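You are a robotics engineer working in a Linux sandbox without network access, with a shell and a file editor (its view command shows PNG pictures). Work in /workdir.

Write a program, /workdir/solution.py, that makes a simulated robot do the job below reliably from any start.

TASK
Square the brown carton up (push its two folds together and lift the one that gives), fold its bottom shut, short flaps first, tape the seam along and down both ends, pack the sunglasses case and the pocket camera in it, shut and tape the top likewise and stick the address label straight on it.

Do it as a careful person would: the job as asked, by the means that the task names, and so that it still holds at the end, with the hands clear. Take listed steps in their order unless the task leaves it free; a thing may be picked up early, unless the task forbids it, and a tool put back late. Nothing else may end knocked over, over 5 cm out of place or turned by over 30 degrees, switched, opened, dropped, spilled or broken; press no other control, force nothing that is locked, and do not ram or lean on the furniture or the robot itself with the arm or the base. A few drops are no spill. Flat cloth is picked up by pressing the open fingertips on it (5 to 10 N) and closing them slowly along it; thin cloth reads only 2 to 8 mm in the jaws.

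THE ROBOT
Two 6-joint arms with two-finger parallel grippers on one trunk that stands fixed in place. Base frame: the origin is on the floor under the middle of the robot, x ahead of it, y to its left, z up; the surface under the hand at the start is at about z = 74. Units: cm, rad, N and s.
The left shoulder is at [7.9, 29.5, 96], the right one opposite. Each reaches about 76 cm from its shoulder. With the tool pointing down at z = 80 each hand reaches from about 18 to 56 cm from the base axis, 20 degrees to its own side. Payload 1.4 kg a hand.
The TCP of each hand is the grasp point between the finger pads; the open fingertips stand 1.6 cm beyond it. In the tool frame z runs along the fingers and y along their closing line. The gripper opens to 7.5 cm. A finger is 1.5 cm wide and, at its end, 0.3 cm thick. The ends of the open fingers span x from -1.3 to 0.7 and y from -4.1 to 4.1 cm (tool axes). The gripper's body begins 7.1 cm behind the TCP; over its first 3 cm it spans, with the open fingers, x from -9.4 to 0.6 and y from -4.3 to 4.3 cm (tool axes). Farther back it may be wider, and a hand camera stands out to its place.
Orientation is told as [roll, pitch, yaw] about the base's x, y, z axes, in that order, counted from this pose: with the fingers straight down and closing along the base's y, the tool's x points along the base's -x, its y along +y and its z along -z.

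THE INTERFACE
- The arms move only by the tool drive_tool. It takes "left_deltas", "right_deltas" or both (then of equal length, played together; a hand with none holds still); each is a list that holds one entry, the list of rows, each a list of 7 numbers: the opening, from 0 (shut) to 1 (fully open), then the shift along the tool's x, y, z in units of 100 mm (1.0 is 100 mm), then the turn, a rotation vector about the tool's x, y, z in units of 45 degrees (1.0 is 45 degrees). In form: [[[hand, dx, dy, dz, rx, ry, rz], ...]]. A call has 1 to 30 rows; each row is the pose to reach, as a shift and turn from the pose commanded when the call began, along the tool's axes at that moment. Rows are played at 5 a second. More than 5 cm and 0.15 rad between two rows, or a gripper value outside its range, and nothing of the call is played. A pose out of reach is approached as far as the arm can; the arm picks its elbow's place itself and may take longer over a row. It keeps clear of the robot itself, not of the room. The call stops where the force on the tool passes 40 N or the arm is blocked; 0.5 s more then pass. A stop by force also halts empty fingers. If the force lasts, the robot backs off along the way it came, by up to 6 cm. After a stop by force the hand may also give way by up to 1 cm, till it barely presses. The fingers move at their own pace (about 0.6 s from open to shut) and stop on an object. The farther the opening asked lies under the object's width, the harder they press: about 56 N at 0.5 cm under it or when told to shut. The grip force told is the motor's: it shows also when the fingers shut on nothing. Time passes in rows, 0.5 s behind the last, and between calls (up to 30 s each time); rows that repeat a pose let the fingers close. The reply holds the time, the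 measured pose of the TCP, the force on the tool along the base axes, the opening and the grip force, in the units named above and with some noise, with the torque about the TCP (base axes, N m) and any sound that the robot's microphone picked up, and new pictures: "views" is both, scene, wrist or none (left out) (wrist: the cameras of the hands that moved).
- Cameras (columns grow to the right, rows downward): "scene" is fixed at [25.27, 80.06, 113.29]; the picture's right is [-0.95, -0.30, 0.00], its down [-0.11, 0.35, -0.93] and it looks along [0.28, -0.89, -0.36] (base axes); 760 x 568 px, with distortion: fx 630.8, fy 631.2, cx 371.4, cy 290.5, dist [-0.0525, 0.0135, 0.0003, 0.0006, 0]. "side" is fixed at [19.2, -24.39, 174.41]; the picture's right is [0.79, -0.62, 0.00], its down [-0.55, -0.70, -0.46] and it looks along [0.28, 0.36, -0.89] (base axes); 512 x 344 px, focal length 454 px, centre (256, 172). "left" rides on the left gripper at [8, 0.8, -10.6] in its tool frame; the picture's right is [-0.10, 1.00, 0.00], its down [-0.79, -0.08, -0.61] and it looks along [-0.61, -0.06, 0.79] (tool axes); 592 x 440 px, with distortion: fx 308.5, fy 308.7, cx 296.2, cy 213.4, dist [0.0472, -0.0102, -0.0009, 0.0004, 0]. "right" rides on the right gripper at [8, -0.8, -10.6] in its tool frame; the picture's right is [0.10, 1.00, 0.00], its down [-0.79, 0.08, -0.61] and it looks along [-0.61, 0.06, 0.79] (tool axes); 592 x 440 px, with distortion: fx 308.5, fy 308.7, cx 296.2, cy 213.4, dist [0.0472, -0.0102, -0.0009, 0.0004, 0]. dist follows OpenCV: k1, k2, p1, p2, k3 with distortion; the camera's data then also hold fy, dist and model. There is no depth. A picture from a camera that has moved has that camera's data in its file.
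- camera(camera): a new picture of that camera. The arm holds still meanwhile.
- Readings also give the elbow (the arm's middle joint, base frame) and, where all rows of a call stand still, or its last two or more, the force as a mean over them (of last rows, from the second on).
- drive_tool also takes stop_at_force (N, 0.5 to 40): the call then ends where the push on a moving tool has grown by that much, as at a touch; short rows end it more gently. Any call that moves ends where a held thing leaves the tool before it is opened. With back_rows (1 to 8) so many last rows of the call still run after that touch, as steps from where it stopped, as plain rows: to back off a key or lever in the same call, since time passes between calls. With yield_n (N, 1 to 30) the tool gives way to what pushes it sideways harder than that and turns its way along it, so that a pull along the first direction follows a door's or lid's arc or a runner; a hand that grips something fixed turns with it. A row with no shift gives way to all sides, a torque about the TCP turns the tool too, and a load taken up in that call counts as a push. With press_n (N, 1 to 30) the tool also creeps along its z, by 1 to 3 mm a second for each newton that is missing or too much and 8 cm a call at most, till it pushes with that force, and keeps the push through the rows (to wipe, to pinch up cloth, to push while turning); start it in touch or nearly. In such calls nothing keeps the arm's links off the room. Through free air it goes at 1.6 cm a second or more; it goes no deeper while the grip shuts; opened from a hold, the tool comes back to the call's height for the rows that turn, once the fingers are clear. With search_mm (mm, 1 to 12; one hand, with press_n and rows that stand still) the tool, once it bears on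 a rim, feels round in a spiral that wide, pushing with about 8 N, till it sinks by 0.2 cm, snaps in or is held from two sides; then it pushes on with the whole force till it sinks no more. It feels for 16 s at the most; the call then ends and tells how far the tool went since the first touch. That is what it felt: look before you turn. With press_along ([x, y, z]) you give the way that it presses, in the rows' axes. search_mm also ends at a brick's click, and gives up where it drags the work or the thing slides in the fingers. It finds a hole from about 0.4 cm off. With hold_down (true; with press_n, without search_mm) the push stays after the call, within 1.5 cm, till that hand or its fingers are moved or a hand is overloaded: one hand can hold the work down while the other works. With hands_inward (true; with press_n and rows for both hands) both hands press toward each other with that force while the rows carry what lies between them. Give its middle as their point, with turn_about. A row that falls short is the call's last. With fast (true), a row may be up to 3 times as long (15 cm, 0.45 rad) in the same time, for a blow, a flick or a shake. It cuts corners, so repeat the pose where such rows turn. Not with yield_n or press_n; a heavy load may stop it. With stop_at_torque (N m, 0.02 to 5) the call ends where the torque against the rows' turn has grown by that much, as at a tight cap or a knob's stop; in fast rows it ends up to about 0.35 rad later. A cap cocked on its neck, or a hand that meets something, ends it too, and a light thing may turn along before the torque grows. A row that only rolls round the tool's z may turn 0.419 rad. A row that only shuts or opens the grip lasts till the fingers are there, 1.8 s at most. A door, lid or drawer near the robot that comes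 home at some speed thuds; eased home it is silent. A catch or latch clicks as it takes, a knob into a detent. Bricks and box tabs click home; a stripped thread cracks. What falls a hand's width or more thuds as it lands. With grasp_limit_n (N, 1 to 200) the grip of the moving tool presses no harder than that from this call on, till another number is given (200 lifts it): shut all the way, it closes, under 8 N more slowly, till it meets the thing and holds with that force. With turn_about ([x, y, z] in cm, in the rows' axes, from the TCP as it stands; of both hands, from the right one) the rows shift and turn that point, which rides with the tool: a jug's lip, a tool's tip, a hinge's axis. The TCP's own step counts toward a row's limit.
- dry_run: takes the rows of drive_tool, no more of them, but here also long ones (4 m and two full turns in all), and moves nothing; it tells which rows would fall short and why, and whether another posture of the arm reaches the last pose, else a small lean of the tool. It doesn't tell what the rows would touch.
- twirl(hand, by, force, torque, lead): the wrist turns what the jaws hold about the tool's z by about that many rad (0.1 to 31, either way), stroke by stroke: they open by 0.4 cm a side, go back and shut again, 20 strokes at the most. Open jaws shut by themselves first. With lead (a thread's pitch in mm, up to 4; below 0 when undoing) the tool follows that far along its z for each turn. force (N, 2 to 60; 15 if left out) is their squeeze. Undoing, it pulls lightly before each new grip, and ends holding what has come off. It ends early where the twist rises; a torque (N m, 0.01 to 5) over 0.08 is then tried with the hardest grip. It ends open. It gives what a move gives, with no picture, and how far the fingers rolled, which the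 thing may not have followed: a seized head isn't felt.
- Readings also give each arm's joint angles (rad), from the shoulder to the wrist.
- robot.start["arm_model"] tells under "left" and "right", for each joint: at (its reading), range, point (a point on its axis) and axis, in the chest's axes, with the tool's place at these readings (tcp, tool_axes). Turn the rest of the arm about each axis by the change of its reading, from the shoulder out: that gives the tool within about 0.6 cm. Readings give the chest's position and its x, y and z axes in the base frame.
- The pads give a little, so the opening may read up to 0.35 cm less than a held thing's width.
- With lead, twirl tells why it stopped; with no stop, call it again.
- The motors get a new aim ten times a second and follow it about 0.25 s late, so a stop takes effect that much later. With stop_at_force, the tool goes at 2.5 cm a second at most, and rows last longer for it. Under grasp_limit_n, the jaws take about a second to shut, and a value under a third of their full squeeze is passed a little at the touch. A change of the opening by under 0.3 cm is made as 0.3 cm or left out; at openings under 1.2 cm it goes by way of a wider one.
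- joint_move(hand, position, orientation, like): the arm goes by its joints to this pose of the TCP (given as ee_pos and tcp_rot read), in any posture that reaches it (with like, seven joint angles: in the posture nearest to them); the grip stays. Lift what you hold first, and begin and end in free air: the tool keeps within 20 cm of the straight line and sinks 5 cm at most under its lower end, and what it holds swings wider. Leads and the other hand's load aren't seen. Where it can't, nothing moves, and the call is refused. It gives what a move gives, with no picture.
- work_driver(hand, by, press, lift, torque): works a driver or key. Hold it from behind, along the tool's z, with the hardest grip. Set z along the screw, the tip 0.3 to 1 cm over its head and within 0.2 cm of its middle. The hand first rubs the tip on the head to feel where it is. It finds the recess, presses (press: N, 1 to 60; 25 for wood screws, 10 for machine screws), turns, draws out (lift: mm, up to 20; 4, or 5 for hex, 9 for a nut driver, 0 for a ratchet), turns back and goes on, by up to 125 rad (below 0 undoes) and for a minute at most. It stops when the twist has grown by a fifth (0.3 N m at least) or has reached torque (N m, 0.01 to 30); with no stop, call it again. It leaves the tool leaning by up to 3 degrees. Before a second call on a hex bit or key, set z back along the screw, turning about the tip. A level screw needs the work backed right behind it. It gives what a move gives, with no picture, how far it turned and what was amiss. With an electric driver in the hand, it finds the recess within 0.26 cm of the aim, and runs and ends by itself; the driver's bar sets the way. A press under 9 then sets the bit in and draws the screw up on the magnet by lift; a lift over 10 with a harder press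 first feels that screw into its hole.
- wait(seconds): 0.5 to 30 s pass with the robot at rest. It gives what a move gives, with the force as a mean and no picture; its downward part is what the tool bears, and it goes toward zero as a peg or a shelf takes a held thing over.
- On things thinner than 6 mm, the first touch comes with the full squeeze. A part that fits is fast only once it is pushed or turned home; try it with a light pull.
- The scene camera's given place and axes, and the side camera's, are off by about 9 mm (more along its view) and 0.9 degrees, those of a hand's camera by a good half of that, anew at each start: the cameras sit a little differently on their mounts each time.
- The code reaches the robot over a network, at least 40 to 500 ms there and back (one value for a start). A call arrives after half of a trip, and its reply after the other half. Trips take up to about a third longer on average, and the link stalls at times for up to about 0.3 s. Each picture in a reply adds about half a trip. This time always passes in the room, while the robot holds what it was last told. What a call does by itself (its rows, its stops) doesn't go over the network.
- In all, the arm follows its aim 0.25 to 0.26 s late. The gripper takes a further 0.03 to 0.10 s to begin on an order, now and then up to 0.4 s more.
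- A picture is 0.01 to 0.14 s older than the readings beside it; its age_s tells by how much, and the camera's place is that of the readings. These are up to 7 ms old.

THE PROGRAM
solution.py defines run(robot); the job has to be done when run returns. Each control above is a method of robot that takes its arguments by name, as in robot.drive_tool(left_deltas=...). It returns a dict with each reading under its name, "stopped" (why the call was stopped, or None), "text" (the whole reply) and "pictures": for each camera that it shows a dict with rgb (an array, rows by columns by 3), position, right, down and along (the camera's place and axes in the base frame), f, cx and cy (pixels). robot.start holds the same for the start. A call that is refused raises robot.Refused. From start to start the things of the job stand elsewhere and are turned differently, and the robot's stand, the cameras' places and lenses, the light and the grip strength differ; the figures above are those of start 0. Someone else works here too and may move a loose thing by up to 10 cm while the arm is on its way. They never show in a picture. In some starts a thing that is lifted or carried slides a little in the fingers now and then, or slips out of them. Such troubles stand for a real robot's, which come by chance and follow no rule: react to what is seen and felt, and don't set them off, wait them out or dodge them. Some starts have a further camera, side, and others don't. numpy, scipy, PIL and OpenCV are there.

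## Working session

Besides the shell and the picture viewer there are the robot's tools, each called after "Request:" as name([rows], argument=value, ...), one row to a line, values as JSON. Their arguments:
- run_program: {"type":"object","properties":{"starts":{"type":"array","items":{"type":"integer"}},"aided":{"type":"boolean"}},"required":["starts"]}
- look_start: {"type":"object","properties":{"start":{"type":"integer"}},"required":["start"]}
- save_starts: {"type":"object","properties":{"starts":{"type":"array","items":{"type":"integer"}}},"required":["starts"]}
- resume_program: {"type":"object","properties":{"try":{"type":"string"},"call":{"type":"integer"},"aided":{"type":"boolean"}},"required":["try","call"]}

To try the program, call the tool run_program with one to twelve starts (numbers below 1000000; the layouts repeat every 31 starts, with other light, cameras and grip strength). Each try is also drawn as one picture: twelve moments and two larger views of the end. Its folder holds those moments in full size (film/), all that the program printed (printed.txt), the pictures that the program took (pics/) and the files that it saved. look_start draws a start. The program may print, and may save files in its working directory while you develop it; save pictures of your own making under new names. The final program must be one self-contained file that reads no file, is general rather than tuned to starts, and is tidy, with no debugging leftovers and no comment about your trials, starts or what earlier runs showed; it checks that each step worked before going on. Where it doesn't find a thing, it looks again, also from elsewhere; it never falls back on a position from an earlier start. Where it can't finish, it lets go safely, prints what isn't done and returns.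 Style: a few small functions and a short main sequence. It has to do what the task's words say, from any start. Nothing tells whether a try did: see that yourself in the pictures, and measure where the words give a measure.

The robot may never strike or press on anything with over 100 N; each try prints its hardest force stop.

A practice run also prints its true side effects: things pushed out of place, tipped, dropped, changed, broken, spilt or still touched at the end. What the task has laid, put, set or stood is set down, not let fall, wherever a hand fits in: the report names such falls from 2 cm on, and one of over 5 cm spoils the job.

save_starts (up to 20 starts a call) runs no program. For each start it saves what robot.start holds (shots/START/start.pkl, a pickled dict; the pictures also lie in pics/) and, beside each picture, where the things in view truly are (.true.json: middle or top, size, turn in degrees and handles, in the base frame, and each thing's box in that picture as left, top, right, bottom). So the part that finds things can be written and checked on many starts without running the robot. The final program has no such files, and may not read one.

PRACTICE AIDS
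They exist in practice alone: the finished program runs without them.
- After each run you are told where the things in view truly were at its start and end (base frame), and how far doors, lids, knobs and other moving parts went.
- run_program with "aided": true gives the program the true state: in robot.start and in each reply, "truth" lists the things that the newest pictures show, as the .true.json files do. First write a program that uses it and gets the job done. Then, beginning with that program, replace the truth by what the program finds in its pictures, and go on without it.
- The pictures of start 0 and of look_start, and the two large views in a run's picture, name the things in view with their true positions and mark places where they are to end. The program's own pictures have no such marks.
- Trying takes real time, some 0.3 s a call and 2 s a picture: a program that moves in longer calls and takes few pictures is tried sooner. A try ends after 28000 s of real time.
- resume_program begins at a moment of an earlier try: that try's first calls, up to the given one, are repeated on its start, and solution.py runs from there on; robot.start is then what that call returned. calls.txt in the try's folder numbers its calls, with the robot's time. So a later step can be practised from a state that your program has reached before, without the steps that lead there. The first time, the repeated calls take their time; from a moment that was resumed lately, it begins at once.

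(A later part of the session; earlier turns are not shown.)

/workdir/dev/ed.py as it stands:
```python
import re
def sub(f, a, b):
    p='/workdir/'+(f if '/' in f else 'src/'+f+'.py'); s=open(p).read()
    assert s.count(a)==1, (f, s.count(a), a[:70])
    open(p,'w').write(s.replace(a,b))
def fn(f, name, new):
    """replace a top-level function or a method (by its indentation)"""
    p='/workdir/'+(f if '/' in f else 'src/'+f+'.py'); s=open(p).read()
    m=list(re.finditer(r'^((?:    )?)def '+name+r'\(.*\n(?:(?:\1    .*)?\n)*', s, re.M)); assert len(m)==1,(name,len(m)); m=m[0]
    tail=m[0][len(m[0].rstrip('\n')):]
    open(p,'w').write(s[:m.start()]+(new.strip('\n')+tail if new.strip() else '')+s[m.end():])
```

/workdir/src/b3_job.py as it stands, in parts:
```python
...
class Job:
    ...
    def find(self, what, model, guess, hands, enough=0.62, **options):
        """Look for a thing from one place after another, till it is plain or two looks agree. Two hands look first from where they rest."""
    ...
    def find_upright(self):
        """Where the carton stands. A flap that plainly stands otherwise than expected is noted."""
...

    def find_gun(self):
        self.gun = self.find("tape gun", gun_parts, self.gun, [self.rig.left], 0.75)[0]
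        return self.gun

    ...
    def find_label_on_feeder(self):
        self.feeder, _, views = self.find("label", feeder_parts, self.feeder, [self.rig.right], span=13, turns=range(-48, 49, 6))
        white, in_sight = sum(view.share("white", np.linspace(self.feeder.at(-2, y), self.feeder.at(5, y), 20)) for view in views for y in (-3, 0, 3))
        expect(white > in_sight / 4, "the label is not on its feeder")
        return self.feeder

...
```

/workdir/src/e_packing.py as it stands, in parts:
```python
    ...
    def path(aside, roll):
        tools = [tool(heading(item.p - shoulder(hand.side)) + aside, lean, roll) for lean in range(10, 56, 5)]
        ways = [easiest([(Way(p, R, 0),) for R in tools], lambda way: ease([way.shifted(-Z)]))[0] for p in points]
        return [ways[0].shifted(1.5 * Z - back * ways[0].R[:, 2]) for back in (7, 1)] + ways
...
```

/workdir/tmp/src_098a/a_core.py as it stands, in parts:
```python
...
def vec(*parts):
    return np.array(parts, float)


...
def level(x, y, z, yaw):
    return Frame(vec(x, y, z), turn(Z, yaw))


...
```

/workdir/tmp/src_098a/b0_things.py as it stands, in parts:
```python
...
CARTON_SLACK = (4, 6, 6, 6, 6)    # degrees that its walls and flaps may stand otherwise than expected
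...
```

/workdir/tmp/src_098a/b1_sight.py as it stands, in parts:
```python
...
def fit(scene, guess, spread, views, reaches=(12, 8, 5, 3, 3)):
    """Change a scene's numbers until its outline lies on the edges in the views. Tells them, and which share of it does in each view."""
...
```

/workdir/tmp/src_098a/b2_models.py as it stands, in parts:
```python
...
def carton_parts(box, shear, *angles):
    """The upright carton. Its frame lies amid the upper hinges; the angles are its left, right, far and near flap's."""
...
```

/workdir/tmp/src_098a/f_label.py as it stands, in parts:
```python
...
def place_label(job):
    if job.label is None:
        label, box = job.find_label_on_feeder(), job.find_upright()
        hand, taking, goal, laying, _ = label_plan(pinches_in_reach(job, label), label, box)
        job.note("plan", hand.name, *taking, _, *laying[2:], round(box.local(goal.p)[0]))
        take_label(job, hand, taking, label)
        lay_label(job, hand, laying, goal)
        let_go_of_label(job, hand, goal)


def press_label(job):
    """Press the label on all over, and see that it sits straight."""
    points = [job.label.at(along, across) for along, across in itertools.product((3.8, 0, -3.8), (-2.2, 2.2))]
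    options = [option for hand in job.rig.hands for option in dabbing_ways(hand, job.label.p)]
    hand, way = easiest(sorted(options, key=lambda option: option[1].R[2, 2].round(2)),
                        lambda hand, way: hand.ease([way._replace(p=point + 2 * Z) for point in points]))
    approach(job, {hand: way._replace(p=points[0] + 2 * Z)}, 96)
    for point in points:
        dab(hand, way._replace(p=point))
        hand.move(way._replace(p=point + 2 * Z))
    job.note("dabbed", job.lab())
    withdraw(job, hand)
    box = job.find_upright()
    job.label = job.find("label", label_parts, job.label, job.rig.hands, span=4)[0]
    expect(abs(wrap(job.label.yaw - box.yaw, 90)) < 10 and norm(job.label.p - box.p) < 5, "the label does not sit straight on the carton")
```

```bash
cd /workdir; cat > tmp/e.py <<'E'
import sys; sys.path.insert(0,'dev')
from ed import *
sub('b3_job','''    def find_gun(self):''','''    def find_sealed(self):
        """Where the taped carton stands. Its turn is told best by a square box, fitted to each view by itself."""
        def scene(numbers):
            return carton_parts(level(*numbers), 0, 90, 90, 90, 90)
        box, _, views = self.find("carton", carton_parts, self.carton, self.rig.hands, shapes=[(0, *self.flaps)], slack=CARTON_SLACK)
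        self.carton = level(*box.p, np.median([fit(scene, np.r_[box.p, box.yaw], vec(1, 1, 1, 3), [view])[0][3] for view in views]))
        return self.carton

    def find_gun(self):''')
sub('f_label','job.find_label_on_feeder(), job.find_upright()','job.find_label_on_feeder(), job.find_sealed()')
sub('f_label','''    box = job.find_upright()
    job.label =''','''    box = job.find_sealed()
    job.label =''')
E
python3 tmp/e.py; sed -n 180,202p runs/108_start442/out.txt | cut -c1-170; echo; sed -n 200,226p runs/108_start475/out.txt | cut -c1-170; grep -n "def last_look" -A10 src/b3_job.py
```

```text
[483] == stand_up C[49.8,10.3,79.2]y-90t90 bbf=90 btf=1 fbf=90 ftf=1 lbf=90 lw=88 rbf=90
[483] spot [-2. 4. 0.] 25 1.81 C[49.8,10.3,79.2]y-90t90 bbf=90 btf=1 fbf=90 ftf=1 lbf=90 lw=88 rbf=90
[496] seen carton [41.4 13.4] 24 [3. 8. 0. 6. -1.] q78 err[0.4 0.2]1
[496] == drag_to C[46.8,15.9,79.2]y-66t90 bbf=90 fbf=90 ftf=1 lbf=90 lw=88 rbf=90
[499] seen case [50.9 -12. ] 3 q98 err[0.2 -0.3]1
[500] grip case 1.1 [-0. -1.4 -0.6] [-0. -0.2 -1. ] C[46.8,15.9,79.2]y-66t90 bbf=90 fbf=90 ftf=1 lbf=90 lw=88 rbf=90
[503] seen case [51.1 -12.1] 3 q91 err[0.5 -0.4]1
[507] round [52.4, -14.0, 77.1]y-88t0 R[51.4 -13.5 78.9]e[-0.3 -0. -1.1] C[46.8,15.9,79.2]y-66t90 bbf=90 fbf=90 ftf=1 lbf=90 lw=88 rbf=90
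[508] round [53.0, -14.0, 77.6]y-88t15 R[52.4 -13.4 78.7]e[-1.2 -0.1 -2.2] C[46.8,15.9,79.2]y-66t90 bbf=90 fbf=90 ftf=1 lbf=90 lw=88 rbf=90
pack_case: the fingers did not get round the case
[508] TROUBLE R[52.4 -13.4 78.7]e[-1.2 -0.1 -2.2] C[46.8,15.9,79.2]y-66t90 bbf=90 fbf=90 ftf=1 lbf=90 lw=88 rbf=90
[513] STOP None ['right hand out of reach, approached as far as the arm can: row 4 (row 4: joint 4 at its end (1 is at the shoulder); short by 1.1 cm and 0.0 rad)']
[523] seen carton [41. 13.6] 26 [1. 8. -1. 4. -3.] q73 err[-0. 0.3]2
[526] seen case [53.6 -13.8] 3 q97 err[0.3 -0.3]1
[527] slide case [-2.5 0. 0. ] 1 [0.2 0.1 -1. ] [-0.3 0.9 -0. ] [0.2 0.1 -1. ] C[46.8,15.9,79.2]y-66t90 bbf=90 fbf=90 ftf=1 lbf=90 lw=88 rbf=90
[532] slid [52.8, -14.0, 77.1]y-88t0 R[54.2 -13.7 78.7]e[-0.1 -0. -0.6] C[46.8,15.9,79.2]y-66t90 bbf=90 fbf=90 ftf=1 lbf=90 lw=88 rbf=90
[533] slid [52.8, -14.0, 77.1]y-88t0 R[54.1 -13.8 78.6]e[-0. 0.1 0.1] C[46.8,15.9,79.2]y-66t90 bbf=90 fbf=90 ftf=1 lbf=90 lw=88 rbf=90
[534] slid [50.8, -14.1, 77.1]y-88t0 R[51.8 -13.9 78.6]e[-0.4 -0. 0.1] C[46.8,15.9,79.2]y-66t90 bbf=90 fbf=90 ftf=1 lbf=90 lw=88 rbf=90
[540] seen case [51.6 -13.9] 3 q97 err[0.1 -0.3]1
[541] grip case 1 [0. -1.4 -0.8] [0.1 -0.2 -1. ] C[46.8,15.9,79.2]y-66t90 bbf=90 fbf=90 ftf=1 lbf=90 lw=88 rbf=90
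[544] seen case [51.8 -13.9] 3 q100 err[0.3 -0.3]1
[547] round [50.7, -14.1, 77.1]y-88t0 R[51.9 -15.4 77.6]e[-0. -0. -0.] C[46.8,15.9,79.2]y-66t90 bbf=90 fbf=90 ftf=1 lbf=90 lw=88 rbf=90
[548] round [50.7, -14.1, 77.1]y-88t0 R[51.9 -15.4 76.4]e[-0. 0. -0.1] C[46.8,15.9,79.2]y-66t90 bbf=90 fbf=90 ftf=1 lbf=90 lw=88 rbf=90

[543] spot [0. 0. 0.] 35 3.18 C[50.0,10.2,79.2]y-89t90 bbf=90 btf=1 fbf=90 ftf=1 lbf=90 lw=87 rbf=90
[556] seen carton [42.5 8.8] 35 [1. 6. -1. 5. -3.] q74 err[0.8 0.3]-0
[556] == drag_to C[48.5,13.7,79.2]y-54t90 bbf=90 fbf=90 ftf=1 lbf=90 lw=87 rbf=90
[559] seen case [55.4 -20.4] -83 q96 err[0.4 -0.3]-0
[560] slide case [-5. -0. 0.] 0.92 [0.2 -0.1 -1. ] [-0.3 -0.9 -0. ] [0.2 -0.1 -1. ] C[48.5,13.7,79.2]y-54t90 bbf=90 fbf=90 ftf=1 lbf=90 lw=87 rbf=90
[568] slid [56.3, -19.3, 77.1]y-173t0 R[55.6 -20.9 78.9]e[-0.2 0. -0.8] C[48.5,13.7,79.2]y-54t90 bbf=90 fbf=90 ftf=1 lbf=90 lw=87 rbf=90
[569] slid [56.3, -19.3, 77.1]y-173t0 R[55.6 -20.8 78.7]e[-0.1 -0.1 0. ] C[48.5,13.7,79.2]y-54t90 bbf=90 fbf=90 ftf=1 lbf=90 lw=87 rbf=90
[570] slid [55.9, -17.2, 77.1]y-173t0 R[55.1 -18.3 78.7]e[0.1 0. 0. ] C[48.5,13.7,79.2]y-54t90 bbf=90 fbf=90 ftf=1 lbf=90 lw=87 rbf=90
[571] slid [55.6, -14.6, 77.1]y-173t0 R[54.8 -15.7 78.7]e[0. -0. -0.] C[48.5,13.7,79.2]y-54t90 bbf=90 fbf=90 ftf=1 lbf=90 lw=87 rbf=90
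[577] seen case [54.9 -15.6] -83 q95 err[0.5 -0.2]0
[578] grip case 1.48 [0. -3.1 -1. ] [0. 0.1 -1. ] C[48.5,13.7,79.2]y-54t90 bbf=90 fbf=90 ftf=1 lbf=90 lw=87 rbf=90
[581] seen case [54.8 -15.6] -83 q93 err[0.5 -0.2]-0
[585] round [55.6, -14.6, 77.1]y-173t0 R[52.3 -15.9 78.5]e[-0.5 -0.1 -1.1] C[48.5,13.7,79.2]y-54t90 bbf=90 fbf=90 ftf=1 lbf=90 lw=87 rbf=90
[586] round [55.6, -14.6, 77.1]y-173t0 R[52.2 -15.8 78.3]e[-0.5 -0.3 -2.2] C[48.5,13.7,79.2]y-54t90 bbf=90 fbf=90 ftf=1 lbf=90 lw=87 rbf=90
pack_case: the fingers did not get round the case
[586] TROUBLE R[52.2 -15.8 78.3]e[-0.5 -0.3 -2.2] C[48.5,13.7,79.2]y-54t90 bbf=90 fbf=90 ftf=1 lbf=90 lw=87 rbf=90
[596] seen carton [42.4 8.8] 35 [1. 6. -2. 5. -1.] q76 err[0.7 0.4]-0
[599] seen case [54.9 -15.6] -83 q97 err[0.5 -0.2]0
[600] grip case 1.49 [0. -3.1 -1. ] [0. 0.1 -1. ] C[48.5,13.7,79.2]y-54t90 bbf=90 fbf=90 ftf=1 lbf=90 lw=87 rbf=90
[603] seen case [54.8 -15.6] -83 q93 err[0.5 -0.2]-0
[607] round [55.6, -14.6, 77.1]y-173t0 R[51.7 -16. 77.8]e[0.1 0. -0.4] C[48.5,13.7,79.2]y-54t90 bbf=90 fbf=90 ftf=1 lbf=90 lw=87 rbf=90
[608] round [55.6, -14.6, 77.1]y-173t0 R[51.7 -16. 77.7]e[0.1 0. -1.6] C[48.5,13.7,79.2]y-54t90 bbf=90 fbf=90 ftf=1 lbf=90 lw=87 rbf=90
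[609] gripped [55.7, -14.6, 77.1]y-172t0 R[51.8 -15.8 77.6]e[-0. -0.2 -1.5]w5.16 C[48.5,13.7,79.2]y-54t90 bbf=90 fbf=90 ftf=1 lbf=90 lw=87 rbf=90
[615] over R[41.7 10.7 98.2]e[-0.1 0. -0.1]w5.16 C[48.5,13.7,79.2]y-54t90 bbf=90 fbf=90 ftf=1 lbf=90 lw=87 rbf=90
[616] down [43.9, 9.4, 86.8]y129t20 R[41.6 10.9 88.5]e[0. -0.1 -0.4]w5.16 C[48.5,13.7,79.2]y-54t90 bbf=90 fbf=90 ftf=1 lbf=90 lw=87 rbf=90
[617] down [44.0, 9.4, 81.2]y128t17 R[41.8 11. 83. ]e[0. -0.1 -0.1]w5.16 C[48.5,13.7,79.2]y-54t90 bbf=90 fbf=90 ftf=1 lbf=90 lw=87 rbf=90
[618] down [43.7, 9.2, 78.5]y128t17 R[41.5 10.8 80.2]e[0.1 -0.1 -0.1]w5.16 C[48.5,13.7,79.2]y-54t90 bbf=90 fbf=90 ftf=1 lbf=90 lw=87 rbf=90
220:    def last_look(self, hand, what, frame):
221-        """Where the hand that is about to take a thing sees it, unless it has been moved."""
222-        views = [hand.look()]
223-        (near, _, share), (anywhere, _, best) = locate(MODELS[what], frame, views, 1, (0,)), locate(MODELS[what], frame, views)
224-        self.seen(what, near, (), share, views, MODELS[what])
225-        expect(best < max(0.5, share + 0.05) or anywhere.near(frame, 2, 10), f"the {what} has been moved")
226-        return near if share > 0.5 else frame
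227-
228-    def find_hanging_label(self, hand, guess):
229-        def label(numbers):
230-            return guess.moved(BENDS_AT).child(nudge(numbers[:6])).moved(-BENDS_AT)
```

```bash
cd /workdir; dev/final; cp solution.py tmp/solution_109.py; diff tmp/solution_106.py solution.py
```

```text
unused in module {'weight'}
undefined set()
2105 lines; longest 165
903a904,911
>     def find_sealed(self):
>         """Where the taped carton stands. Its turn is told best by a square box, fitted to each view by itself."""
>         def scene(numbers):
>             return carton_parts(level(*numbers), 0, 90, 90, 90, 90)
>         box, _, views = self.find("carton", carton_parts, self.carton, self.rig.hands, shapes=[(0, *self.flaps)], slack=CARTON_SLACK)
>         self.carton = level(*box.p, np.median([fit(scene, np.r_[box.p, box.yaw], vec(1, 1, 1, 3), [view])[0][3] for view in views]))
>         return self.carton
> 
1700a1709,1714
> def ease_inside(hand, box):
>     """How well the carton's floor is in the hand's reach."""
>     places = ((0.5, 1.5, 9), (0.5, 8, 8), (3.3, 1, 15), (5, 5.5, 18), (-1.2, 2.5, 6))
>     return min(hand.joints(in_carton(box, *place))[1] for place in places) / 4
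> 
> 
1711,1712c1725
<         ways = [in_carton(box, *way) for way in ((0.5, 1.5, 9), (0.5, 8, 8), (3.3, 1, 15), (5, 5.5, 18), (-1.2, 2.5, 6))]
<         return min(*(hand.joints(way)[1] / 4 for way in ways), *(max(0.7, clearance(hand.balls(grip), [with_flaps_up(box)]) / 0.5) for grip in grips))
---
>         return min(ease_inside(hand, box), *(max(0.7, clearance(hand.balls(grip), [with_flaps_up(box)]) / 0.5) for grip in grips))
1717a1731,1737
> def carton_in_reach(job):
>     """Where the carton stands. If it has shifted so that the hand no longer gets into it, it is brought back first."""
>     if ease_inside(job.rig.right, job.find_upright()) < 0.4:
>         drag_to(job, packing_spot(job))
>     return job.carton
> 
> 
1788c1808
<     hand, box = job.rig.right, job.find_upright()
---
>     hand, box = job.rig.right, carton_in_reach(job)
1818c1838
<     hand, box = job.rig.right, job.find_upright()
---
>     hand, box = job.rig.right, carton_in_reach(job)
2006c2026
<         label, box = job.find_label_on_feeder(), job.find_upright()
---
>         label, box = job.find_label_on_feeder(), job.find_sealed()
2024c2044
<     box = job.find_upright()
---
>     box = job.find_sealed()
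```

Request:
run_program(starts=[421,422,423,424,425,426,427,428,430,431,432,473])

```text
start 421: the program ran to its end; ended at 1524 s after 967 calls; force stops 0; side effects: none; picture: runs/109_start421/film.png
truly, at the start (base frame, cm): brown carton middle [51.5, 15.4, 74.2], turned -95.0 degrees; sunglasses case middle [45.6, -34.1, 77.1], turned 9.0 degrees; brown carton inside top [47.1, 15.8, 81.3], turned -95.0 degrees; pocket camera middle [46.9, -42.3, 76.9], turned 9.0 degrees; address label middle [43.9, -22.4, 82.7], turned 9.0 degrees; label feeder middle [43.5, -19.8, 78.9], turned 9.0 degrees; brown carton back bottom flap middle [41.6, 2.3, 75.1], turned to 0.0 degrees (shut 90.0, open 0.0); brown carton right bottom flap middle [41.7, -0.8, 74.4], turned to -0.0 degrees (shut 90.0, open 0.0); brown carton front bottom flap middle [42.9, 16.2, 74.2], turned to 0.0 degrees (shut 90.0, open 0.0); brown carton left bottom flap middle [43.6, 19.2, 74.8], turned to 0.0 degrees (shut 90.0, open 0.0); lost property board middle [45.0, -29.6, 74.6], turned 9.0 degrees; brown carton back wall middle [50.2, 1.5, 75.1], turned to 178.0 degrees (shut 90.0, open 0.0); brown carton right wall middle [49.9, -1.6, 74.4], turned to 2.0 degrees (shut 90.0, open 0.0); brown carton left wall middle [51.8, 18.4, 74.8], turned to 2.0 degrees (shut 90.0, open 0.0); brown carton back top flap middle [58.8, 0.7, 75.1], turned to 0.0 degrees (shut 90.0, open 0.0); brown carton front top flap middle [60.1, 14.6, 74.2], turned to 0.0 degrees (shut 90.0, open 0.0)
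truly, at the end (base frame, cm): brown carton middle [45.7, -2.9, 79.2], turned -132.0 degrees; sunglasses case middle [37.4, 5.0, 76.6], turned -131.0 degrees; brown carton inside top [40.3, 1.9, 74.8], turned -132.0 degrees; pocket camera middle [43.5, 0.3, 76.4], turned -132.0 degrees; address label middle [41.8, 0.1, 84.5], turned -42.0 degrees; brown carton back top flap middle [37.6, 4.3, 84.3], turned to 90.2 degrees (shut 90.0, open 0.0); brown carton right top flap middle [35.9, -3.0, 83.9], turned to 90.0 degrees (shut 90.0, open 0.0); brown carton back wall middle [34.9, 6.6, 79.2], turned to 90.3 degrees (shut 90.0, open 0.0); brown carton right wall middle [33.5, -5.7, 79.2], turned to 89.7 degrees (shut 90.0, open 0.0); brown carton left top flap middle [44.7, 6.8, 83.9], turned to 90.0 degrees (shut 90.0, open 0.0); brown carton front top flap middle [43.0, -0.5, 84.3], turned to 90.3 degrees (shut 90.0, open 0.0); label feeder middle [43.5, -19.8, 78.9], turned 9.0 degrees; brown carton left wall middle [47.1, 9.5, 79.2], turned to 89.7 degrees (shut 90.0, open 0.0); brown carton back bottom flap middle [37.6, 4.3, 74.2], turned to 90.0 degrees (shut 90.0, open 0.0); brown carton left bottom flap middle [44.7, 6.8, 74.5], turned to 89.7 degrees (shut 90.0, open 0.0); lost property board middle [45.0, -29.6, 74.6], turned 9.0 degrees
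truly, parts that move: brown carton back bottom flap turns from 90 (shut) to 0 (open) degrees: 0 at the start, -5.7 to 90.3 on the way, 90 at the end; brown carton right bottom flap turns from 90 (shut) to 0 (open) degrees: -0 at the start, -0.1 to 148.4 on the way, 89.7 at the end; brown carton front bottom flap turns from 90 (shut) to 0 (open) degrees: 0 at the start, 0 to 90.3 on the way, 90 at the end; brown carton left bottom flap turns from 90 (shut) to 0 (open) degrees: 0 at the start, 0 to 147.2 on the way, 89.7 at the end; brown carton back wall turns from 90 (shut) to 0 (open) degrees: 178 at the start, 45 to 178 on the way, 90.3 at the end; brown carton right wall turns from 90 (shut) to 0 (open) degrees: 2 at the start, 2 to 135 on the way, 89.7 at the end; brown carton left wall turns from 90 (shut) to 0 (open) degrees: 2 at the start, 2 to 135 on the way, 89.7 at the end; brown carton back top flap turns from 90 (shut) to 0 (open) degrees: 0 at the start, -3.2 to 90.3 on the way, 90.2 at the end
The carton is packed, taped and labelled.

start 422: the program ran to its end; ended at 1611 s after 971 calls; force stops 0; side effects: none; picture: runs/109_start422/film.png
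truly, at the start (base frame, cm): brown carton middle [39.9, 15.4, 74.2], turned -96.0 degrees; sunglasses case middle [42.2, -23.8, 77.1], turned -172.0 degrees; brown carton inside top [35.5, 15.8, 81.3], turned -96.0 degrees; pocket camera middle [41.0, -15.6, 76.9], turned -172.0 degrees; address label middle [43.9, -35.5, 82.7], turned -172.0 degrees; brown carton left bottom flap middle [32.0, 19.2, 74.8], turned to 0.0 degrees (shut 90.0, open 0.0); brown carton front bottom flap middle [31.3, 16.2, 74.2], turned to 0.0 degrees (shut 90.0, open 0.0); brown carton left wall middle [40.2, 18.4, 74.8], turned to 2.0 degrees (shut 90.0, open 0.0); brown carton back bottom flap middle [29.9, 2.3, 75.1], turned to 0.0 degrees (shut 90.0, open 0.0); brown carton back wall middle [38.5, 1.4, 75.1], turned to 178.0 degrees (shut 90.0, open 0.0); brown carton right bottom flap middle [30.0, -0.7, 74.4], turned to -0.0 degrees (shut 90.0, open 0.0); brown carton right wall middle [38.2, -1.6, 74.4], turned to 2.0 degrees (shut 90.0, open 0.0); brown carton left top flap middle [48.4, 17.5, 74.8], turned to 0.0 degrees (shut 90.0, open 0.0); brown carton front top flap middle [48.5, 14.5, 74.2], turned to 0.0 degrees (shut 90.0, open 0.0); brown carton back top flap middle [47.1, 0.6, 75.1], turned to 0.0 degrees (shut 90.0, open 0.0); brown carton right top flap middle [46.4, -2.4, 74.4], turned to -0.0 degrees (shut 90.0, open 0.0)
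truly, at the end (base frame, cm): brown carton middle [45.3, -1.9, 79.2], turned -129.0 degrees; sunglasses case middle [37.0, 5.7, 76.6], turned 49.0 degrees; brown carton inside top [39.7, 2.6, 74.8], turned -129.0 degrees; pocket camera middle [43.0, 1.1, 76.4], turned 51.0 degrees; address label middle [41.4, 1.2, 84.5], turned -39.0 degrees; brown carton back top flap middle [36.8, 4.8, 84.3], turned to 90.2 degrees (shut 90.0, open 0.0); brown carton right top flap middle [35.5, -2.5, 83.9], turned to 90.0 degrees (shut 90.0, open 0.0); brown carton back wall middle [34.1, 7.1, 79.2], turned to 90.4 degrees (shut 90.0, open 0.0); brown carton right wall middle [33.2, -5.3, 79.2], turned to 89.6 degrees (shut 90.0, open 0.0); brown carton left top flap middle [43.9, 7.7, 83.9], turned to 90.0 degrees (shut 90.0, open 0.0); brown carton front top flap middle [42.5, 0.3, 84.3], turned to 90.3 degrees (shut 90.0, open 0.0); brown carton left wall middle [46.1, 10.5, 79.2], turned to 89.6 degrees (shut 90.0, open 0.0); brown carton back bottom flap middle [36.8, 4.8, 74.2], turned to 90.0 degrees (shut 90.0, open 0.0); brown carton left bottom flap middle [43.9, 7.7, 74.5], turned to 89.7 degrees (shut 90.0, open 0.0); lost property board middle [42.8, -28.3, 74.6], turned -172.0 degrees; brown carton front bottom flap middle [42.5, 0.3, 74.2], turned to 90.0 degrees (shut 90.0, open 0.0)
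truly, parts that move: brown carton left bottom flap turns from 90 (shut) to 0 (open) degrees: 0 at the start, 0 to 146.5 on the way, 89.7 at the end; brown carton front bottom flap turns from 90 (shut) to 0 (open) degrees: 0 at the start, -1.8 to 90.4 on the way, 90 at the end; brown carton left wall turns from 90 (shut) to 0 (open) degrees: 2 at the start, 2 to 135 on the way, 89.6 at the end; brown carton back bottom flap turns from 90 (shut) to 0 (open) degrees: 0 at the start, -23.2 to 90.3 on the way, 90 at the end; brown carton back wall turns from 90 (shut) to 0 (open) degrees: 178 at the start, 45 to 178 on the way, 90.4 at the end; brown carton right bottom flap turns from 90 (shut) to 0 (open) degrees: -0 at the start, -0 to 147.7 on the way, 89.7 at the end; brown carton right wall turns from 90 (shut) to 0 (open) degrees: 2 at the start, 2 to 135 on the way, 89.6 at the end; brown carton left top flap turns from 90 (shut) to 0 (open) degrees: 0 at the start, 0 to 138.2 on the way, 90 at the end
The carton is packed, taped and labelled.

start 423: the program ran to its end; ended at 1462 s after 945 calls; force stops 0; side effects: none; picture: runs/109_start423/film.png
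truly, at the start (base frame, cm): brown carton middle [46.5, 12.5, 74.2], turned -78.0 degrees; sunglasses case middle [47.6, -28.4, 77.1], turned -89.0 degrees; brown carton inside top [42.2, 11.6, 81.3], turned -78.0 degrees; pocket camera middle [39.3, -28.5, 76.9], turned -89.0 degrees; address label middle [59.4, -28.2, 82.7], turned -89.0 degrees; brown carton left bottom flap middle [37.8, 13.8, 74.8], turned to 0.0 degrees (shut 90.0, open 0.0); brown carton front bottom flap middle [38.1, 10.8, 74.2], turned to 0.0 degrees (shut 90.0, open 0.0); brown carton left wall middle [45.9, 15.5, 74.8], turned to 2.0 degrees (shut 90.0, open 0.0); brown carton back bottom flap middle [40.9, -2.9, 75.1], turned to 0.0 degrees (shut 90.0, open 0.0); brown carton right bottom flap middle [41.8, -5.8, 74.4], turned to -0.0 degrees (shut 90.0, open 0.0); lost property board middle [52.0, -28.3, 74.6], turned -89.0 degrees; brown carton back wall middle [49.3, -1.2, 75.1], turned to 178.0 degrees (shut 90.0, open 0.0); brown carton right wall middle [49.9, -4.2, 74.4], turned to 2.0 degrees (shut 90.0, open 0.0); brown carton left top flap middle [54.0, 17.1, 74.8], turned to 0.0 degrees (shut 90.0, open 0.0); brown carton front top flap middle [55.0, 14.3, 74.2], turned to 0.0 degrees (shut 90.0, open 0.0); blue tape gun middle [42.3, 33.5, 78.1], turned 1.0 degrees
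truly, at the end (base frame, cm): brown carton middle [44.9, -4.2, 79.2], turned -129.0 degrees; sunglasses case middle [36.2, 3.2, 76.6], turned 50.0 degrees; brown carton inside top [39.3, 0.3, 74.8], turned -129.0 degrees; pocket camera middle [42.3, -1.6, 76.4], turned 49.0 degrees; address label middle [37.3, 1.4, 84.5], turned -40.0 degrees; brown carton right top flap middle [35.1, -4.8, 83.9], turned to 89.9 degrees (shut 90.0, open 0.0); brown carton back top flap middle [36.5, 2.6, 84.3], turned to 90.3 degrees (shut 90.0, open 0.0); brown carton right wall middle [32.9, -7.6, 79.2], turned to 89.8 degrees (shut 90.0, open 0.0); brown carton back wall middle [33.8, 4.8, 79.2], turned to 90.2 degrees (shut 90.0, open 0.0); brown carton left top flap middle [43.5, 5.4, 83.9], turned to 89.9 degrees (shut 90.0, open 0.0); brown carton front top flap middle [42.1, -2.0, 84.3], turned to 90.2 degrees (shut 90.0, open 0.0); brown carton left wall middle [45.8, 8.2, 79.2], turned to 89.8 degrees (shut 90.0, open 0.0); brown carton back bottom flap middle [36.5, 2.6, 74.2], turned to 90.0 degrees (shut 90.0, open 0.0); brown carton left bottom flap middle [43.5, 5.4, 74.5], turned to 89.7 degrees (shut 90.0, open 0.0); blue tape gun middle [42.5, 33.5, 78.1], turned 1.0 degrees; brown carton front bottom flap middle [42.1, -2.0, 74.2], turned to 90.0 degrees (shut 90.0, open 0.0)
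truly, parts that move: brown carton left bottom flap turns from 90 (shut) to 0 (open) degrees: 0 at the start, 0 to 146.7 on the way, 89.7 at the end; brown carton front bottom flap turns from 90 (shut) to 0 (open) degrees: 0 at the start, 0 to 90.4 on the way, 90 at the end; brown carton left wall turns from 90 (shut) to 0 (open) degrees: 2 at the start, 2 to 135 on the way, 89.8 at the end; brown carton back bottom flap turns from 90 (shut) to 0 (open) degrees: 0 at the start, -4.9 to 90.3 on the way, 90 at the end; brown carton right bottom flap turns from 90 (shut) to 0 (open) degrees: -0 at the start, -0.1 to 147.7 on the way, 89.7 at the end; brown carton back wall turns from 90 (shut) to 0 (open) degrees: 178 at the start, 45 to 178 on the way, 90.2 at the end; brown carton right wall turns from 90 (shut) to 0 (open) degrees: 2 at the start, 2 to 135 on the way, 89.8 at the end; brown carton left top flap turns from 90 (shut) to 0 (open) degrees: 0 at the start, 0 to 138.2 on the way, 89.9 at the end
The carton is packed, taped and labelled.

start 424: the program ran to its end; ended at 1516 s after 975 calls; force stops 0; side effects: none; picture: runs/109_start424/film.png
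truly, at the start (base frame, cm): brown carton middle [47.8, 28.0, 74.2], turned -85.0 degrees; sunglasses case middle [54.8, -18.7, 77.1], turned -104.0 degrees; brown carton inside top [43.3, 27.6, 81.3], turned -85.0 degrees; pocket camera middle [46.8, -16.7, 76.9], turned -104.0 degrees; address label middle [66.3, -21.5, 82.7], turned -104.0 degrees; brown carton front bottom flap middle [39.1, 27.3, 74.2], turned to 0.0 degrees (shut 90.0, open 0.0); brown carton back bottom flap middle [40.3, 13.3, 75.1], turned to 0.0 degrees (shut 90.0, open 0.0); brown carton left bottom flap middle [39.3, 30.3, 74.8], turned to 0.0 degrees (shut 90.0, open 0.0); brown carton right bottom flap middle [40.9, 10.3, 74.4], turned to -0.0 degrees (shut 90.0, open 0.0); brown carton back wall middle [48.9, 14.0, 75.1], turned to 178.0 degrees (shut 90.0, open 0.0); brown carton left wall middle [47.5, 31.0, 74.8], turned to 2.0 degrees (shut 90.0, open 0.0); brown carton right wall middle [49.1, 11.0, 74.4], turned to 2.0 degrees (shut 90.0, open 0.0); brown carton left top flap middle [55.7, 31.6, 74.8], turned to 0.0 degrees (shut 90.0, open 0.0); brown carton front top flap middle [56.4, 28.7, 74.2], turned to 0.0 degrees (shut 90.0, open 0.0); brown carton back top flap middle [57.5, 14.7, 75.1], turned to 0.0 degrees (shut 90.0, open 0.0); brown carton right top flap middle [57.3, 11.7, 74.4], turned to -0.0 degrees (shut 90.0, open 0.0)
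truly, at the end (base frame, cm): brown carton middle [46.6, -3.4, 79.2], turned -133.0 degrees; sunglasses case middle [38.7, 4.6, 76.6], turned -133.0 degrees; brown carton inside top [41.4, 1.6, 74.8], turned -133.0 degrees; pocket camera middle [43.9, -0.9, 76.4], turned 47.0 degrees; address label middle [43.3, -0.2, 84.5], turned -43.0 degrees; brown carton right top flap middle [36.8, -3.3, 83.9], turned to 90.0 degrees (shut 90.0, open 0.0); brown carton back top flap middle [38.7, 4.0, 84.3], turned to 90.2 degrees (shut 90.0, open 0.0); brown carton right wall middle [34.4, -5.9, 79.2], turned to 89.6 degrees (shut 90.0, open 0.0); brown carton back wall middle [36.1, 6.4, 79.2], turned to 90.4 degrees (shut 90.0, open 0.0); brown carton left top flap middle [45.9, 6.3, 83.9], turned to 90.0 degrees (shut 90.0, open 0.0); brown carton front top flap middle [44.0, -0.9, 84.3], turned to 90.3 degrees (shut 90.0, open 0.0); brown carton left wall middle [48.4, 8.9, 79.2], turned to 89.6 degrees (shut 90.0, open 0.0); brown carton back bottom flap middle [38.7, 4.0, 74.2], turned to 90.0 degrees (shut 90.0, open 0.0); brown carton left bottom flap middle [45.9, 6.3, 74.5], turned to 89.7 degrees (shut 90.0, open 0.0); brown carton front bottom flap middle [44.0, -0.9, 74.2], turned to 90.0 degrees (shut 90.0, open 0.0)
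truly, parts that move: brown carton front bottom flap turns from 90 (shut) to 0 (open) degrees: 0 at the start, 0 to 90.4 on the way, 90 at the end; brown carton back bottom flap turns from 90 (shut) to 0 (open) degrees: 0 at the start, -6.4 to 90.3 on the way, 90 at the end; brown carton left bottom flap turns from 90 (shut) to 0 (open) degrees: 0 at the start, 0 to 147.2 on the way, 89.7 at the end; brown carton right bottom flap turns from 90 (shut) to 0 (open) degrees: -0 at the start, -0 to 147.3 on the way, 89.7 at the end; brown carton back wall turns from 90 (shut) to 0 (open) degrees: 178 at the start, 45 to 178 on the way, 90.4 at the end; brown carton left wall turns from 90 (shut) to 0 (open) degrees: 2 at the start, 2 to 135 on the way, 89.6 at the end; brown carton right wall turns from 90 (shut) to 0 (open) degrees: 2 at the start, 2 to 135 on the way, 89.6 at the end; brown carton left top flap turns from 90 (shut) to 0 (open) degrees: 0 at the start, 0 to 138.2 on the way, 90 at the end
The carton is packed, taped and labelled.

start 425: the program ran to its end; ended at 1612 s after 963 calls; force stops 0; side effects: none; picture: runs/109_start425/film.png
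truly, at the start (base frame, cm): brown carton middle [37.5, 17.0, 74.2], turned -109.0 degrees; sunglasses case middle [41.8, -22.9, 77.1], turned 114.0 degrees; brown carton inside top [33.3, 18.4, 81.3], turned -109.0 degrees; pocket camera middle [49.4, -19.5, 76.9], turned 114.0 degrees; address label middle [31.0, -27.6, 82.7], turned 114.0 degrees; brown carton front bottom flap middle [29.3, 19.8, 74.2], turned to 0.0 degrees (shut 90.0, open 0.0); brown carton left bottom flap middle [30.6, 22.5, 74.8], turned to 0.0 degrees (shut 90.0, open 0.0); brown carton back bottom flap middle [24.9, 6.5, 75.1], turned to 0.0 degrees (shut 90.0, open 0.0); brown carton left wall middle [38.5, 19.9, 74.8], turned to 2.0 degrees (shut 90.0, open 0.0); brown carton back wall middle [33.0, 3.7, 75.1], turned to 178.0 degrees (shut 90.0, open 0.0); label feeder middle [28.6, -28.7, 78.9], turned 114.0 degrees; brown carton right bottom flap middle [24.3, 3.5, 74.4], turned to -0.0 degrees (shut 90.0, open 0.0); brown carton front top flap middle [45.7, 14.3, 74.2], turned to 0.0 degrees (shut 90.0, open 0.0); brown carton left top flap middle [46.3, 17.2, 74.8], turned to 0.0 degrees (shut 90.0, open 0.0); brown carton back top flap middle [41.2, 1.0, 75.1], turned to 0.0 degrees (shut 90.0, open 0.0); brown carton right top flap middle [39.9, -1.7, 74.4], turned to -0.0 degrees (shut 90.0, open 0.0)
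truly, at the end (base frame, cm): brown carton middle [44.1, -1.3, 79.2], turned -133.0 degrees; sunglasses case middle [35.9, 6.5, 76.6], turned 48.0 degrees; brown carton inside top [38.8, 3.6, 74.8], turned -133.0 degrees; pocket camera middle [42.2, 1.9, 76.4], turned 47.0 degrees; address label middle [37.0, 5.4, 84.5], turned 135.0 degrees; brown carton back top flap middle [36.1, 6.0, 84.3], turned to 90.2 degrees (shut 90.0, open 0.0); brown carton right top flap middle [34.2, -1.3, 83.9], turned to 89.9 degrees (shut 90.0, open 0.0); brown carton back wall middle [33.5, 8.4, 79.2], turned to 90.4 degrees (shut 90.0, open 0.0); label feeder middle [28.6, -28.7, 78.9], turned 114.0 degrees; brown carton left top flap middle [43.3, 8.4, 83.9], turned to 89.9 degrees (shut 90.0, open 0.0); brown carton right wall middle [31.8, -3.9, 79.2], turned to 89.6 degrees (shut 90.0, open 0.0); brown carton front top flap middle [41.4, 1.1, 84.3], turned to 90.2 degrees (shut 90.0, open 0.0); brown carton left wall middle [45.7, 11.0, 79.2], turned to 89.6 degrees (shut 90.0, open 0.0); brown carton back bottom flap middle [36.1, 6.0, 74.2], turned to 90.0 degrees (shut 90.0, open 0.0); lost property board middle [37.7, -24.7, 74.6], turned 114.0 degrees; brown carton left bottom flap middle [43.3, 8.4, 74.5], turned to 89.7 degrees (shut 90.0, open 0.0)
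truly, parts that move: brown carton front bottom flap turns from 90 (shut) to 0 (open) degrees: 0 at the start, -0.1 to 90.3 on the way, 90 at the end; brown carton left bottom flap turns from 90 (shut) to 0 (open) degrees: 0 at the start, 0 to 147.7 on the way, 89.7 at the end; brown carton back bottom flap turns from 90 (shut) to 0 (open) degrees: 0 at the start, -24.2 to 90.3 on the way, 90 at the end; brown carton left wall turns from 90 (shut) to 0 (open) degrees: 2 at the start, 2 to 135 on the way, 89.6 at the end; brown carton back wall turns from 90 (shut) to 0 (open) degrees: 178 at the start, 45 to 178 on the way, 90.4 at the end; brown carton right bottom flap turns from 90 (shut) to 0 (open) degrees: -0 at the start, -0 to 148.2 on the way, 89.7 at the end; brown carton front top flap turns from 90 (shut) to 0 (open) degrees: 0 at the start, -2.9 to 90.4 on the way, 90.2 at the end; brown carton left top flap turns from 90 (shut) to 0 (open) degrees: 0 at the start, 0 to 138.2 on the way, 89.9 at the end
The carton is packed, taped and labelled.

start 426: the program ran to its end; ended at 1696 s after 1044 calls; force stops 0; side effects: none; picture: runs/109_start426/film.png
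truly, at the start (base frame, cm): brown carton middle [51.2, 27.0, 74.2], turned -80.0 degrees; sunglasses case middle [56.6, -16.9, 77.1], turned 104.0 degrees; brown carton inside top [46.8, 26.2, 81.3], turned -80.0 degrees; pocket camera middle [64.6, -14.9, 76.9], turned 104.0 degrees; address label middle [45.1, -19.8, 82.7], turned 104.0 degrees; brown carton left bottom flap middle [42.6, 28.5, 74.8], turned to 0.0 degrees (shut 90.0, open 0.0); brown carton front bottom flap middle [42.7, 25.4, 74.2], turned to 0.0 degrees (shut 90.0, open 0.0); brown carton back bottom flap middle [45.3, 11.7, 75.1], turned to 0.0 degrees (shut 90.0, open 0.0); brown carton left wall middle [50.7, 30.0, 74.8], turned to 2.0 degrees (shut 90.0, open 0.0); brown carton right bottom flap middle [46.2, 8.8, 74.4], turned to -0.0 degrees (shut 90.0, open 0.0); brown carton back wall middle [53.7, 13.2, 75.1], turned to 178.0 degrees (shut 90.0, open 0.0); label feeder middle [42.6, -20.5, 78.9], turned 104.0 degrees; brown carton right wall middle [54.3, 10.3, 74.4], turned to 2.0 degrees (shut 90.0, open 0.0); brown carton left top flap middle [58.8, 31.5, 74.8], turned to 0.0 degrees (shut 90.0, open 0.0); brown carton front top flap middle [59.7, 28.6, 74.2], turned to 0.0 degrees (shut 90.0, open 0.0); blue tape gun middle [51.2, 47.6, 78.1], turned 0.0 degrees
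truly, at the end (base frame, cm): brown carton middle [45.1, 8.9, 79.2], turned -132.0 degrees; sunglasses case middle [35.7, 14.8, 76.6], turned -134.0 degrees; brown carton inside top [39.8, 13.7, 74.8], turned -132.0 degrees; pocket camera middle [43.7, 12.8, 76.3], turned 46.0 degrees; address label middle [37.9, 15.4, 84.5], turned 137.0 degrees; brown carton back top flap middle [37.0, 16.0, 84.3], turned to 90.2 degrees (shut 90.0, open 0.0); brown carton right top flap middle [35.3, 8.7, 83.9], turned to 89.9 degrees (shut 90.0, open 0.0); brown carton back wall middle [34.3, 18.3, 79.2], turned to 90.8 degrees (shut 90.0, open 0.0); brown carton front top flap middle [42.5, 11.3, 84.3], turned to 90.2 degrees (shut 90.0, open 0.0); brown carton right wall middle [32.9, 6.0, 79.2], turned to 89.2 degrees (shut 90.0, open 0.0); brown carton left top flap middle [44.2, 18.5, 83.9], turned to 89.9 degrees (shut 90.0, open 0.0); label feeder middle [42.6, -20.5, 78.9], turned 104.0 degrees; brown carton back bottom flap middle [37.0, 16.0, 74.2], turned to 90.0 degrees (shut 90.0, open 0.0); brown carton left wall middle [46.5, 21.2, 79.2], turned to 89.2 degrees (shut 90.0, open 0.0); brown carton front bottom flap middle [42.5, 11.3, 74.2], turned to 90.0 degrees (shut 90.0, open 0.0); brown carton left bottom flap middle [44.2, 18.5, 74.5], turned to 89.7 degrees (shut 90.0, open 0.0)
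truly, parts that move: brown carton left bottom flap turns from 90 (shut) to 0 (open) degrees: 0 at the start, 0 to 146.8 on the way, 89.7 at the end; brown carton front bottom flap turns from 90 (shut) to 0 (open) degrees: 0 at the start, 0 to 90.3 on the way, 90 at the end; brown carton back bottom flap turns from 90 (shut) to 0 (open) degrees: 0 at the start, -6.2 to 90.3 on the way, 90 at the end; brown carton left wall turns from 90 (shut) to 0 (open) degrees: 2 at the start, 2 to 135 on the way, 89.2 at the end; brown carton right bottom flap turns from 90 (shut) to 0 (open) degrees: -0 at the start, -0 to 148.6 on the way, 89.7 at the end; brown carton back wall turns from 90 (shut) to 0 (open) degrees: 178 at the start, 45 to 178 on the way, 90.8 at the end; brown carton right wall turns from 90 (shut) to 0 (open) degrees: 2 at the start, 2 to 135 on the way, 89.2 at the end; brown carton left top flap turns from 90 (shut) to 0 (open) degrees: 0 at the start, 0 to 145.7 on the way, 89.9 at the end
pack_camera: the camera did not go down into the carton
The carton is packed, taped and labelled.

start 427: the program ran to its end; ended at 1783 s after 986 calls; force stops 0; side effects: none; picture: runs/109_start427/film.png
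truly, at the start (base frame, cm): brown carton middle [40.7, 20.4, 74.2], turned -93.0 degrees; sunglasses case middle [49.4, -22.3, 77.1], turned 116.0 degrees; brown carton inside top [36.3, 20.7, 81.3], turned -93.0 degrees; pocket camera middle [56.9, -18.6, 76.9], turned 116.0 degrees; address label middle [38.9, -27.5, 82.7], turned 116.0 degrees; brown carton left bottom flap middle [32.7, 23.9, 74.8], turned to 0.0 degrees (shut 90.0, open 0.0); brown carton front bottom flap middle [32.1, 20.9, 74.2], turned to 0.0 degrees (shut 90.0, open 0.0); brown carton left wall middle [40.9, 23.4, 74.8], turned to 2.0 degrees (shut 90.0, open 0.0); brown carton back bottom flap middle [31.3, 7.0, 75.1], turned to 0.0 degrees (shut 90.0, open 0.0); label feeder middle [36.5, -28.7, 78.9], turned 116.0 degrees; brown carton back wall middle [39.9, 6.4, 75.1], turned to 178.0 degrees (shut 90.0, open 0.0); brown carton left top flap middle [49.1, 22.9, 74.8], turned to 0.0 degrees (shut 90.0, open 0.0); brown carton front top flap middle [49.3, 19.9, 74.2], turned to 0.0 degrees (shut 90.0, open 0.0); brown carton right wall middle [39.7, 3.4, 74.4], turned to 2.0 degrees (shut 90.0, open 0.0); blue tape gun middle [40.7, 40.1, 78.1], turned 0.0 degrees; brown carton back top flap middle [48.5, 5.9, 75.1], turned to 0.0 degrees (shut 90.0, open 0.0)
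truly, at the end (base frame, cm): brown carton middle [45.5, -1.6, 79.2], turned -132.0 degrees; sunglasses case middle [37.7, 6.7, 76.6], turned 47.0 degrees; brown carton inside top [40.1, 3.2, 74.8], turned -132.0 degrees; pocket camera middle [43.2, 1.2, 76.4], turned 44.0 degrees; address label middle [38.5, 5.1, 84.5], turned 136.0 degrees; brown carton back top flap middle [37.4, 5.6, 84.3], turned to 90.2 degrees (shut 90.0, open 0.0); brown carton right top flap middle [35.7, -1.7, 83.9], turned to 89.9 degrees (shut 90.0, open 0.0); brown carton back wall middle [34.7, 8.0, 79.2], turned to 90.3 degrees (shut 90.0, open 0.0); brown carton right wall middle [33.3, -4.4, 79.2], turned to 89.7 degrees (shut 90.0, open 0.0); brown carton left top flap middle [44.5, 8.1, 83.9], turned to 89.9 degrees (shut 90.0, open 0.0); label feeder middle [36.9, -29.2, 78.9], turned 112.0 degrees; brown carton front top flap middle [42.8, 0.8, 84.3], turned to 90.2 degrees (shut 90.0, open 0.0); brown carton left wall middle [46.9, 10.8, 79.2], turned to 89.7 degrees (shut 90.0, open 0.0); brown carton back bottom flap middle [37.4, 5.6, 74.2], turned to 90.0 degrees (shut 90.0, open 0.0); brown carton left bottom flap middle [44.5, 8.1, 74.5], turned to 89.7 degrees (shut 90.0, open 0.0); lost property board middle [46.1, -25.4, 74.6], turned 112.0 degrees
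truly, parts that move: brown carton left bottom flap turns from 90 (shut) to 0 (open) degrees: 0 at the start, 0 to 147.6 on the way, 89.7 at the end; brown carton front bottom flap turns from 90 (shut) to 0 (open) degrees: 0 at the start, 0 to 90.4 on the way, 90 at the end; brown carton left wall turns from 90 (shut) to 0 (open) degrees: 2 at the start, 2 to 135 on the way, 89.7 at the end; brown carton back bottom flap turns from 90 (shut) to 0 (open) degrees: 0 at the start, -13 to 90.3 on the way, 90 at the end; brown carton back wall turns from 90 (shut) to 0 (open) degrees: 178 at the start, 45 to 178 on the way, 90.3 at the end; brown carton left top flap turns from 90 (shut) to 0 (open) degrees: 0 at the start, 0 to 138.2 on the way, 89.9 at the end; brown carton front top flap turns from 90 (shut) to 0 (open) degrees: 0 at the start, -2.4 to 90.3 on the way, 90.2 at the end; brown carton right wall turns from 90 (shut) to 0 (open) degrees: 2 at the start, 2 to 135 on the way, 89.7 at the end
The carton is packed, taped and labelled.

start 428: the program ran to its end; ended at 1768 s after 987 calls; force stops 0; side effects: none; picture: runs/109_start428/film.png
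truly, at the start (base frame, cm): brown carton middle [42.3, 9.9, 74.2], turned -91.0 degrees; sunglasses case middle [52.4, -28.2, 77.1], turned 91.0 degrees; brown carton inside top [37.8, 10.0, 81.3], turned -91.0 degrees; pocket camera middle [60.7, -28.0, 76.9], turned 91.0 degrees; address label middle [40.6, -28.5, 82.7], turned 91.0 degrees; label feeder middle [38.0, -28.6, 78.9], turned 91.0 degrees; brown carton front bottom flap middle [33.7, 10.1, 74.2], turned to 0.0 degrees (shut 90.0, open 0.0); brown carton left bottom flap middle [34.1, 13.1, 74.8], turned to 0.0 degrees (shut 90.0, open 0.0); brown carton back bottom flap middle [33.4, -3.9, 75.1], turned to 0.0 degrees (shut 90.0, open 0.0); brown carton right bottom flap middle [33.7, -6.9, 74.4], turned to -0.0 degrees (shut 90.0, open 0.0); lost property board middle [47.9, -28.3, 74.6], turned 91.0 degrees; brown carton right wall middle [41.9, -7.1, 74.4], turned to 2.0 degrees (shut 90.0, open 0.0); brown carton left wall middle [42.4, 12.9, 74.8], turned to 2.0 degrees (shut 90.0, open 0.0); brown carton back wall middle [42.0, -4.1, 75.1], turned to 178.0 degrees (shut 90.0, open 0.0); brown carton right top flap middle [50.2, -7.3, 74.4], turned to -0.0 degrees (shut 90.0, open 0.0); brown carton back top flap middle [50.6, -4.3, 75.1], turned to 0.0 degrees (shut 90.0, open 0.0)
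truly, at the end (base frame, cm): brown carton middle [47.9, -1.2, 79.2], turned -130.0 degrees; sunglasses case middle [39.9, 6.0, 76.6], turned 48.0 degrees; brown carton inside top [42.4, 3.4, 74.8], turned -130.0 degrees; pocket camera middle [45.9, 2.1, 76.4], turned 50.0 degrees; address label middle [44.3, 2.7, 84.5], turned 139.0 degrees; brown carton back top flap middle [39.6, 5.7, 84.3], turned to 90.2 degrees (shut 90.0, open 0.0); brown carton right top flap middle [38.2, -1.7, 83.9], turned to 89.9 degrees (shut 90.0, open 0.0); brown carton back wall middle [36.9, 8.0, 79.2], turned to 90.3 degrees (shut 90.0, open 0.0); brown carton right wall middle [35.9, -4.4, 79.2], turned to 89.7 degrees (shut 90.0, open 0.0); brown carton left top flap middle [46.7, 8.5, 83.9], turned to 89.9 degrees (shut 90.0, open 0.0); label feeder middle [38.0, -28.6, 78.9], turned 91.0 degrees; brown carton front top flap middle [45.2, 1.1, 84.3], turned to 90.3 degrees (shut 90.0, open 0.0); brown carton left wall middle [48.9, 11.2, 79.2], turned to 89.7 degrees (shut 90.0, open 0.0); brown carton back bottom flap middle [39.6, 5.7, 74.2], turned to 90.0 degrees (shut 90.0, open 0.0); blue tape gun middle [42.7, 31.9, 78.1], turned -8.0 degrees; brown carton left bottom flap middle [46.7, 8.5, 74.5], turned to 89.7 degrees (shut 90.0, open 0.0)
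truly, parts that move: brown carton front bottom flap turns from 90 (shut) to 0 (open) degrees: 0 at the start, 0 to 90.4 on the way, 90 at the end; brown carton left bottom flap turns from 90 (shut) to 0 (open) degrees: 0 at the start, 0 to 147.9 on the way, 89.7 at the end; brown carton back bottom flap turns from 90 (shut) to 0 (open) degrees: 0 at the start, -12.2 to 90.3 on the way, 90 at the end; brown carton right bottom flap turns from 90 (shut) to 0 (open) degrees: -0 at the start, -0.1 to 148.1 on the way, 89.7 at the end; brown carton right wall turns from 90 (shut) to 0 (open) degrees: 2 at the start, 2 to 135 on the way, 89.7 at the end; brown carton left wall turns from 90 (shut) to 0 (open) degrees: 2 at the start, 2 to 135 on the way, 89.7 at the end; brown carton back wall turns from 90 (shut) to 0 (open) degrees: 178 at the start, 45 to 178 on the way, 90.3 at the end; brown carton right top flap turns from 90 (shut) to 0 (open) degrees: -0 at the start, -0.6 to 138.3 on the way, 89.9 at the end
The carton is packed, taped and labelled.

start 430: the program ran to its end; ended at 1620 s after 934 calls; force stops 0; side effects: none; picture: runs/109_start430/film.png
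truly, at the start (base frame, cm): brown carton middle [46.1, 19.8, 74.2], turned -90.0 degrees; sunglasses case middle [38.5, -19.0, 77.1], turned -107.0 degrees; brown carton inside top [41.7, 19.8, 81.3], turned -90.0 degrees; pocket camera middle [30.6, -16.6, 76.9], turned -107.0 degrees; address label middle [49.8, -22.4, 82.7], turned -107.0 degrees; brown carton left bottom flap middle [37.9, 22.8, 74.8], turned to 0.0 degrees (shut 90.0, open 0.0); brown carton front bottom flap middle [37.5, 19.8, 74.2], turned to 0.0 degrees (shut 90.0, open 0.0); brown carton left wall middle [46.1, 22.8, 74.8], turned to 2.0 degrees (shut 90.0, open 0.0); brown carton right bottom flap middle [37.9, 2.8, 74.4], turned to -0.0 degrees (shut 90.0, open 0.0); brown carton back bottom flap middle [37.5, 5.8, 75.1], turned to 0.0 degrees (shut 90.0, open 0.0); lost property board middle [42.8, -20.3, 74.6], turned -107.0 degrees; brown carton back wall middle [46.2, 5.8, 75.1], turned to 178.0 degrees (shut 90.0, open 0.0); brown carton right wall middle [46.2, 2.8, 74.4], turned to 2.0 degrees (shut 90.0, open 0.0); brown carton left top flap middle [54.4, 22.8, 74.8], turned to 0.0 degrees (shut 90.0, open 0.0); label feeder middle [52.3, -23.2, 78.9], turned -107.0 degrees; brown carton front top flap middle [54.8, 19.8, 74.2], turned to 0.0 degrees (shut 90.0, open 0.0)
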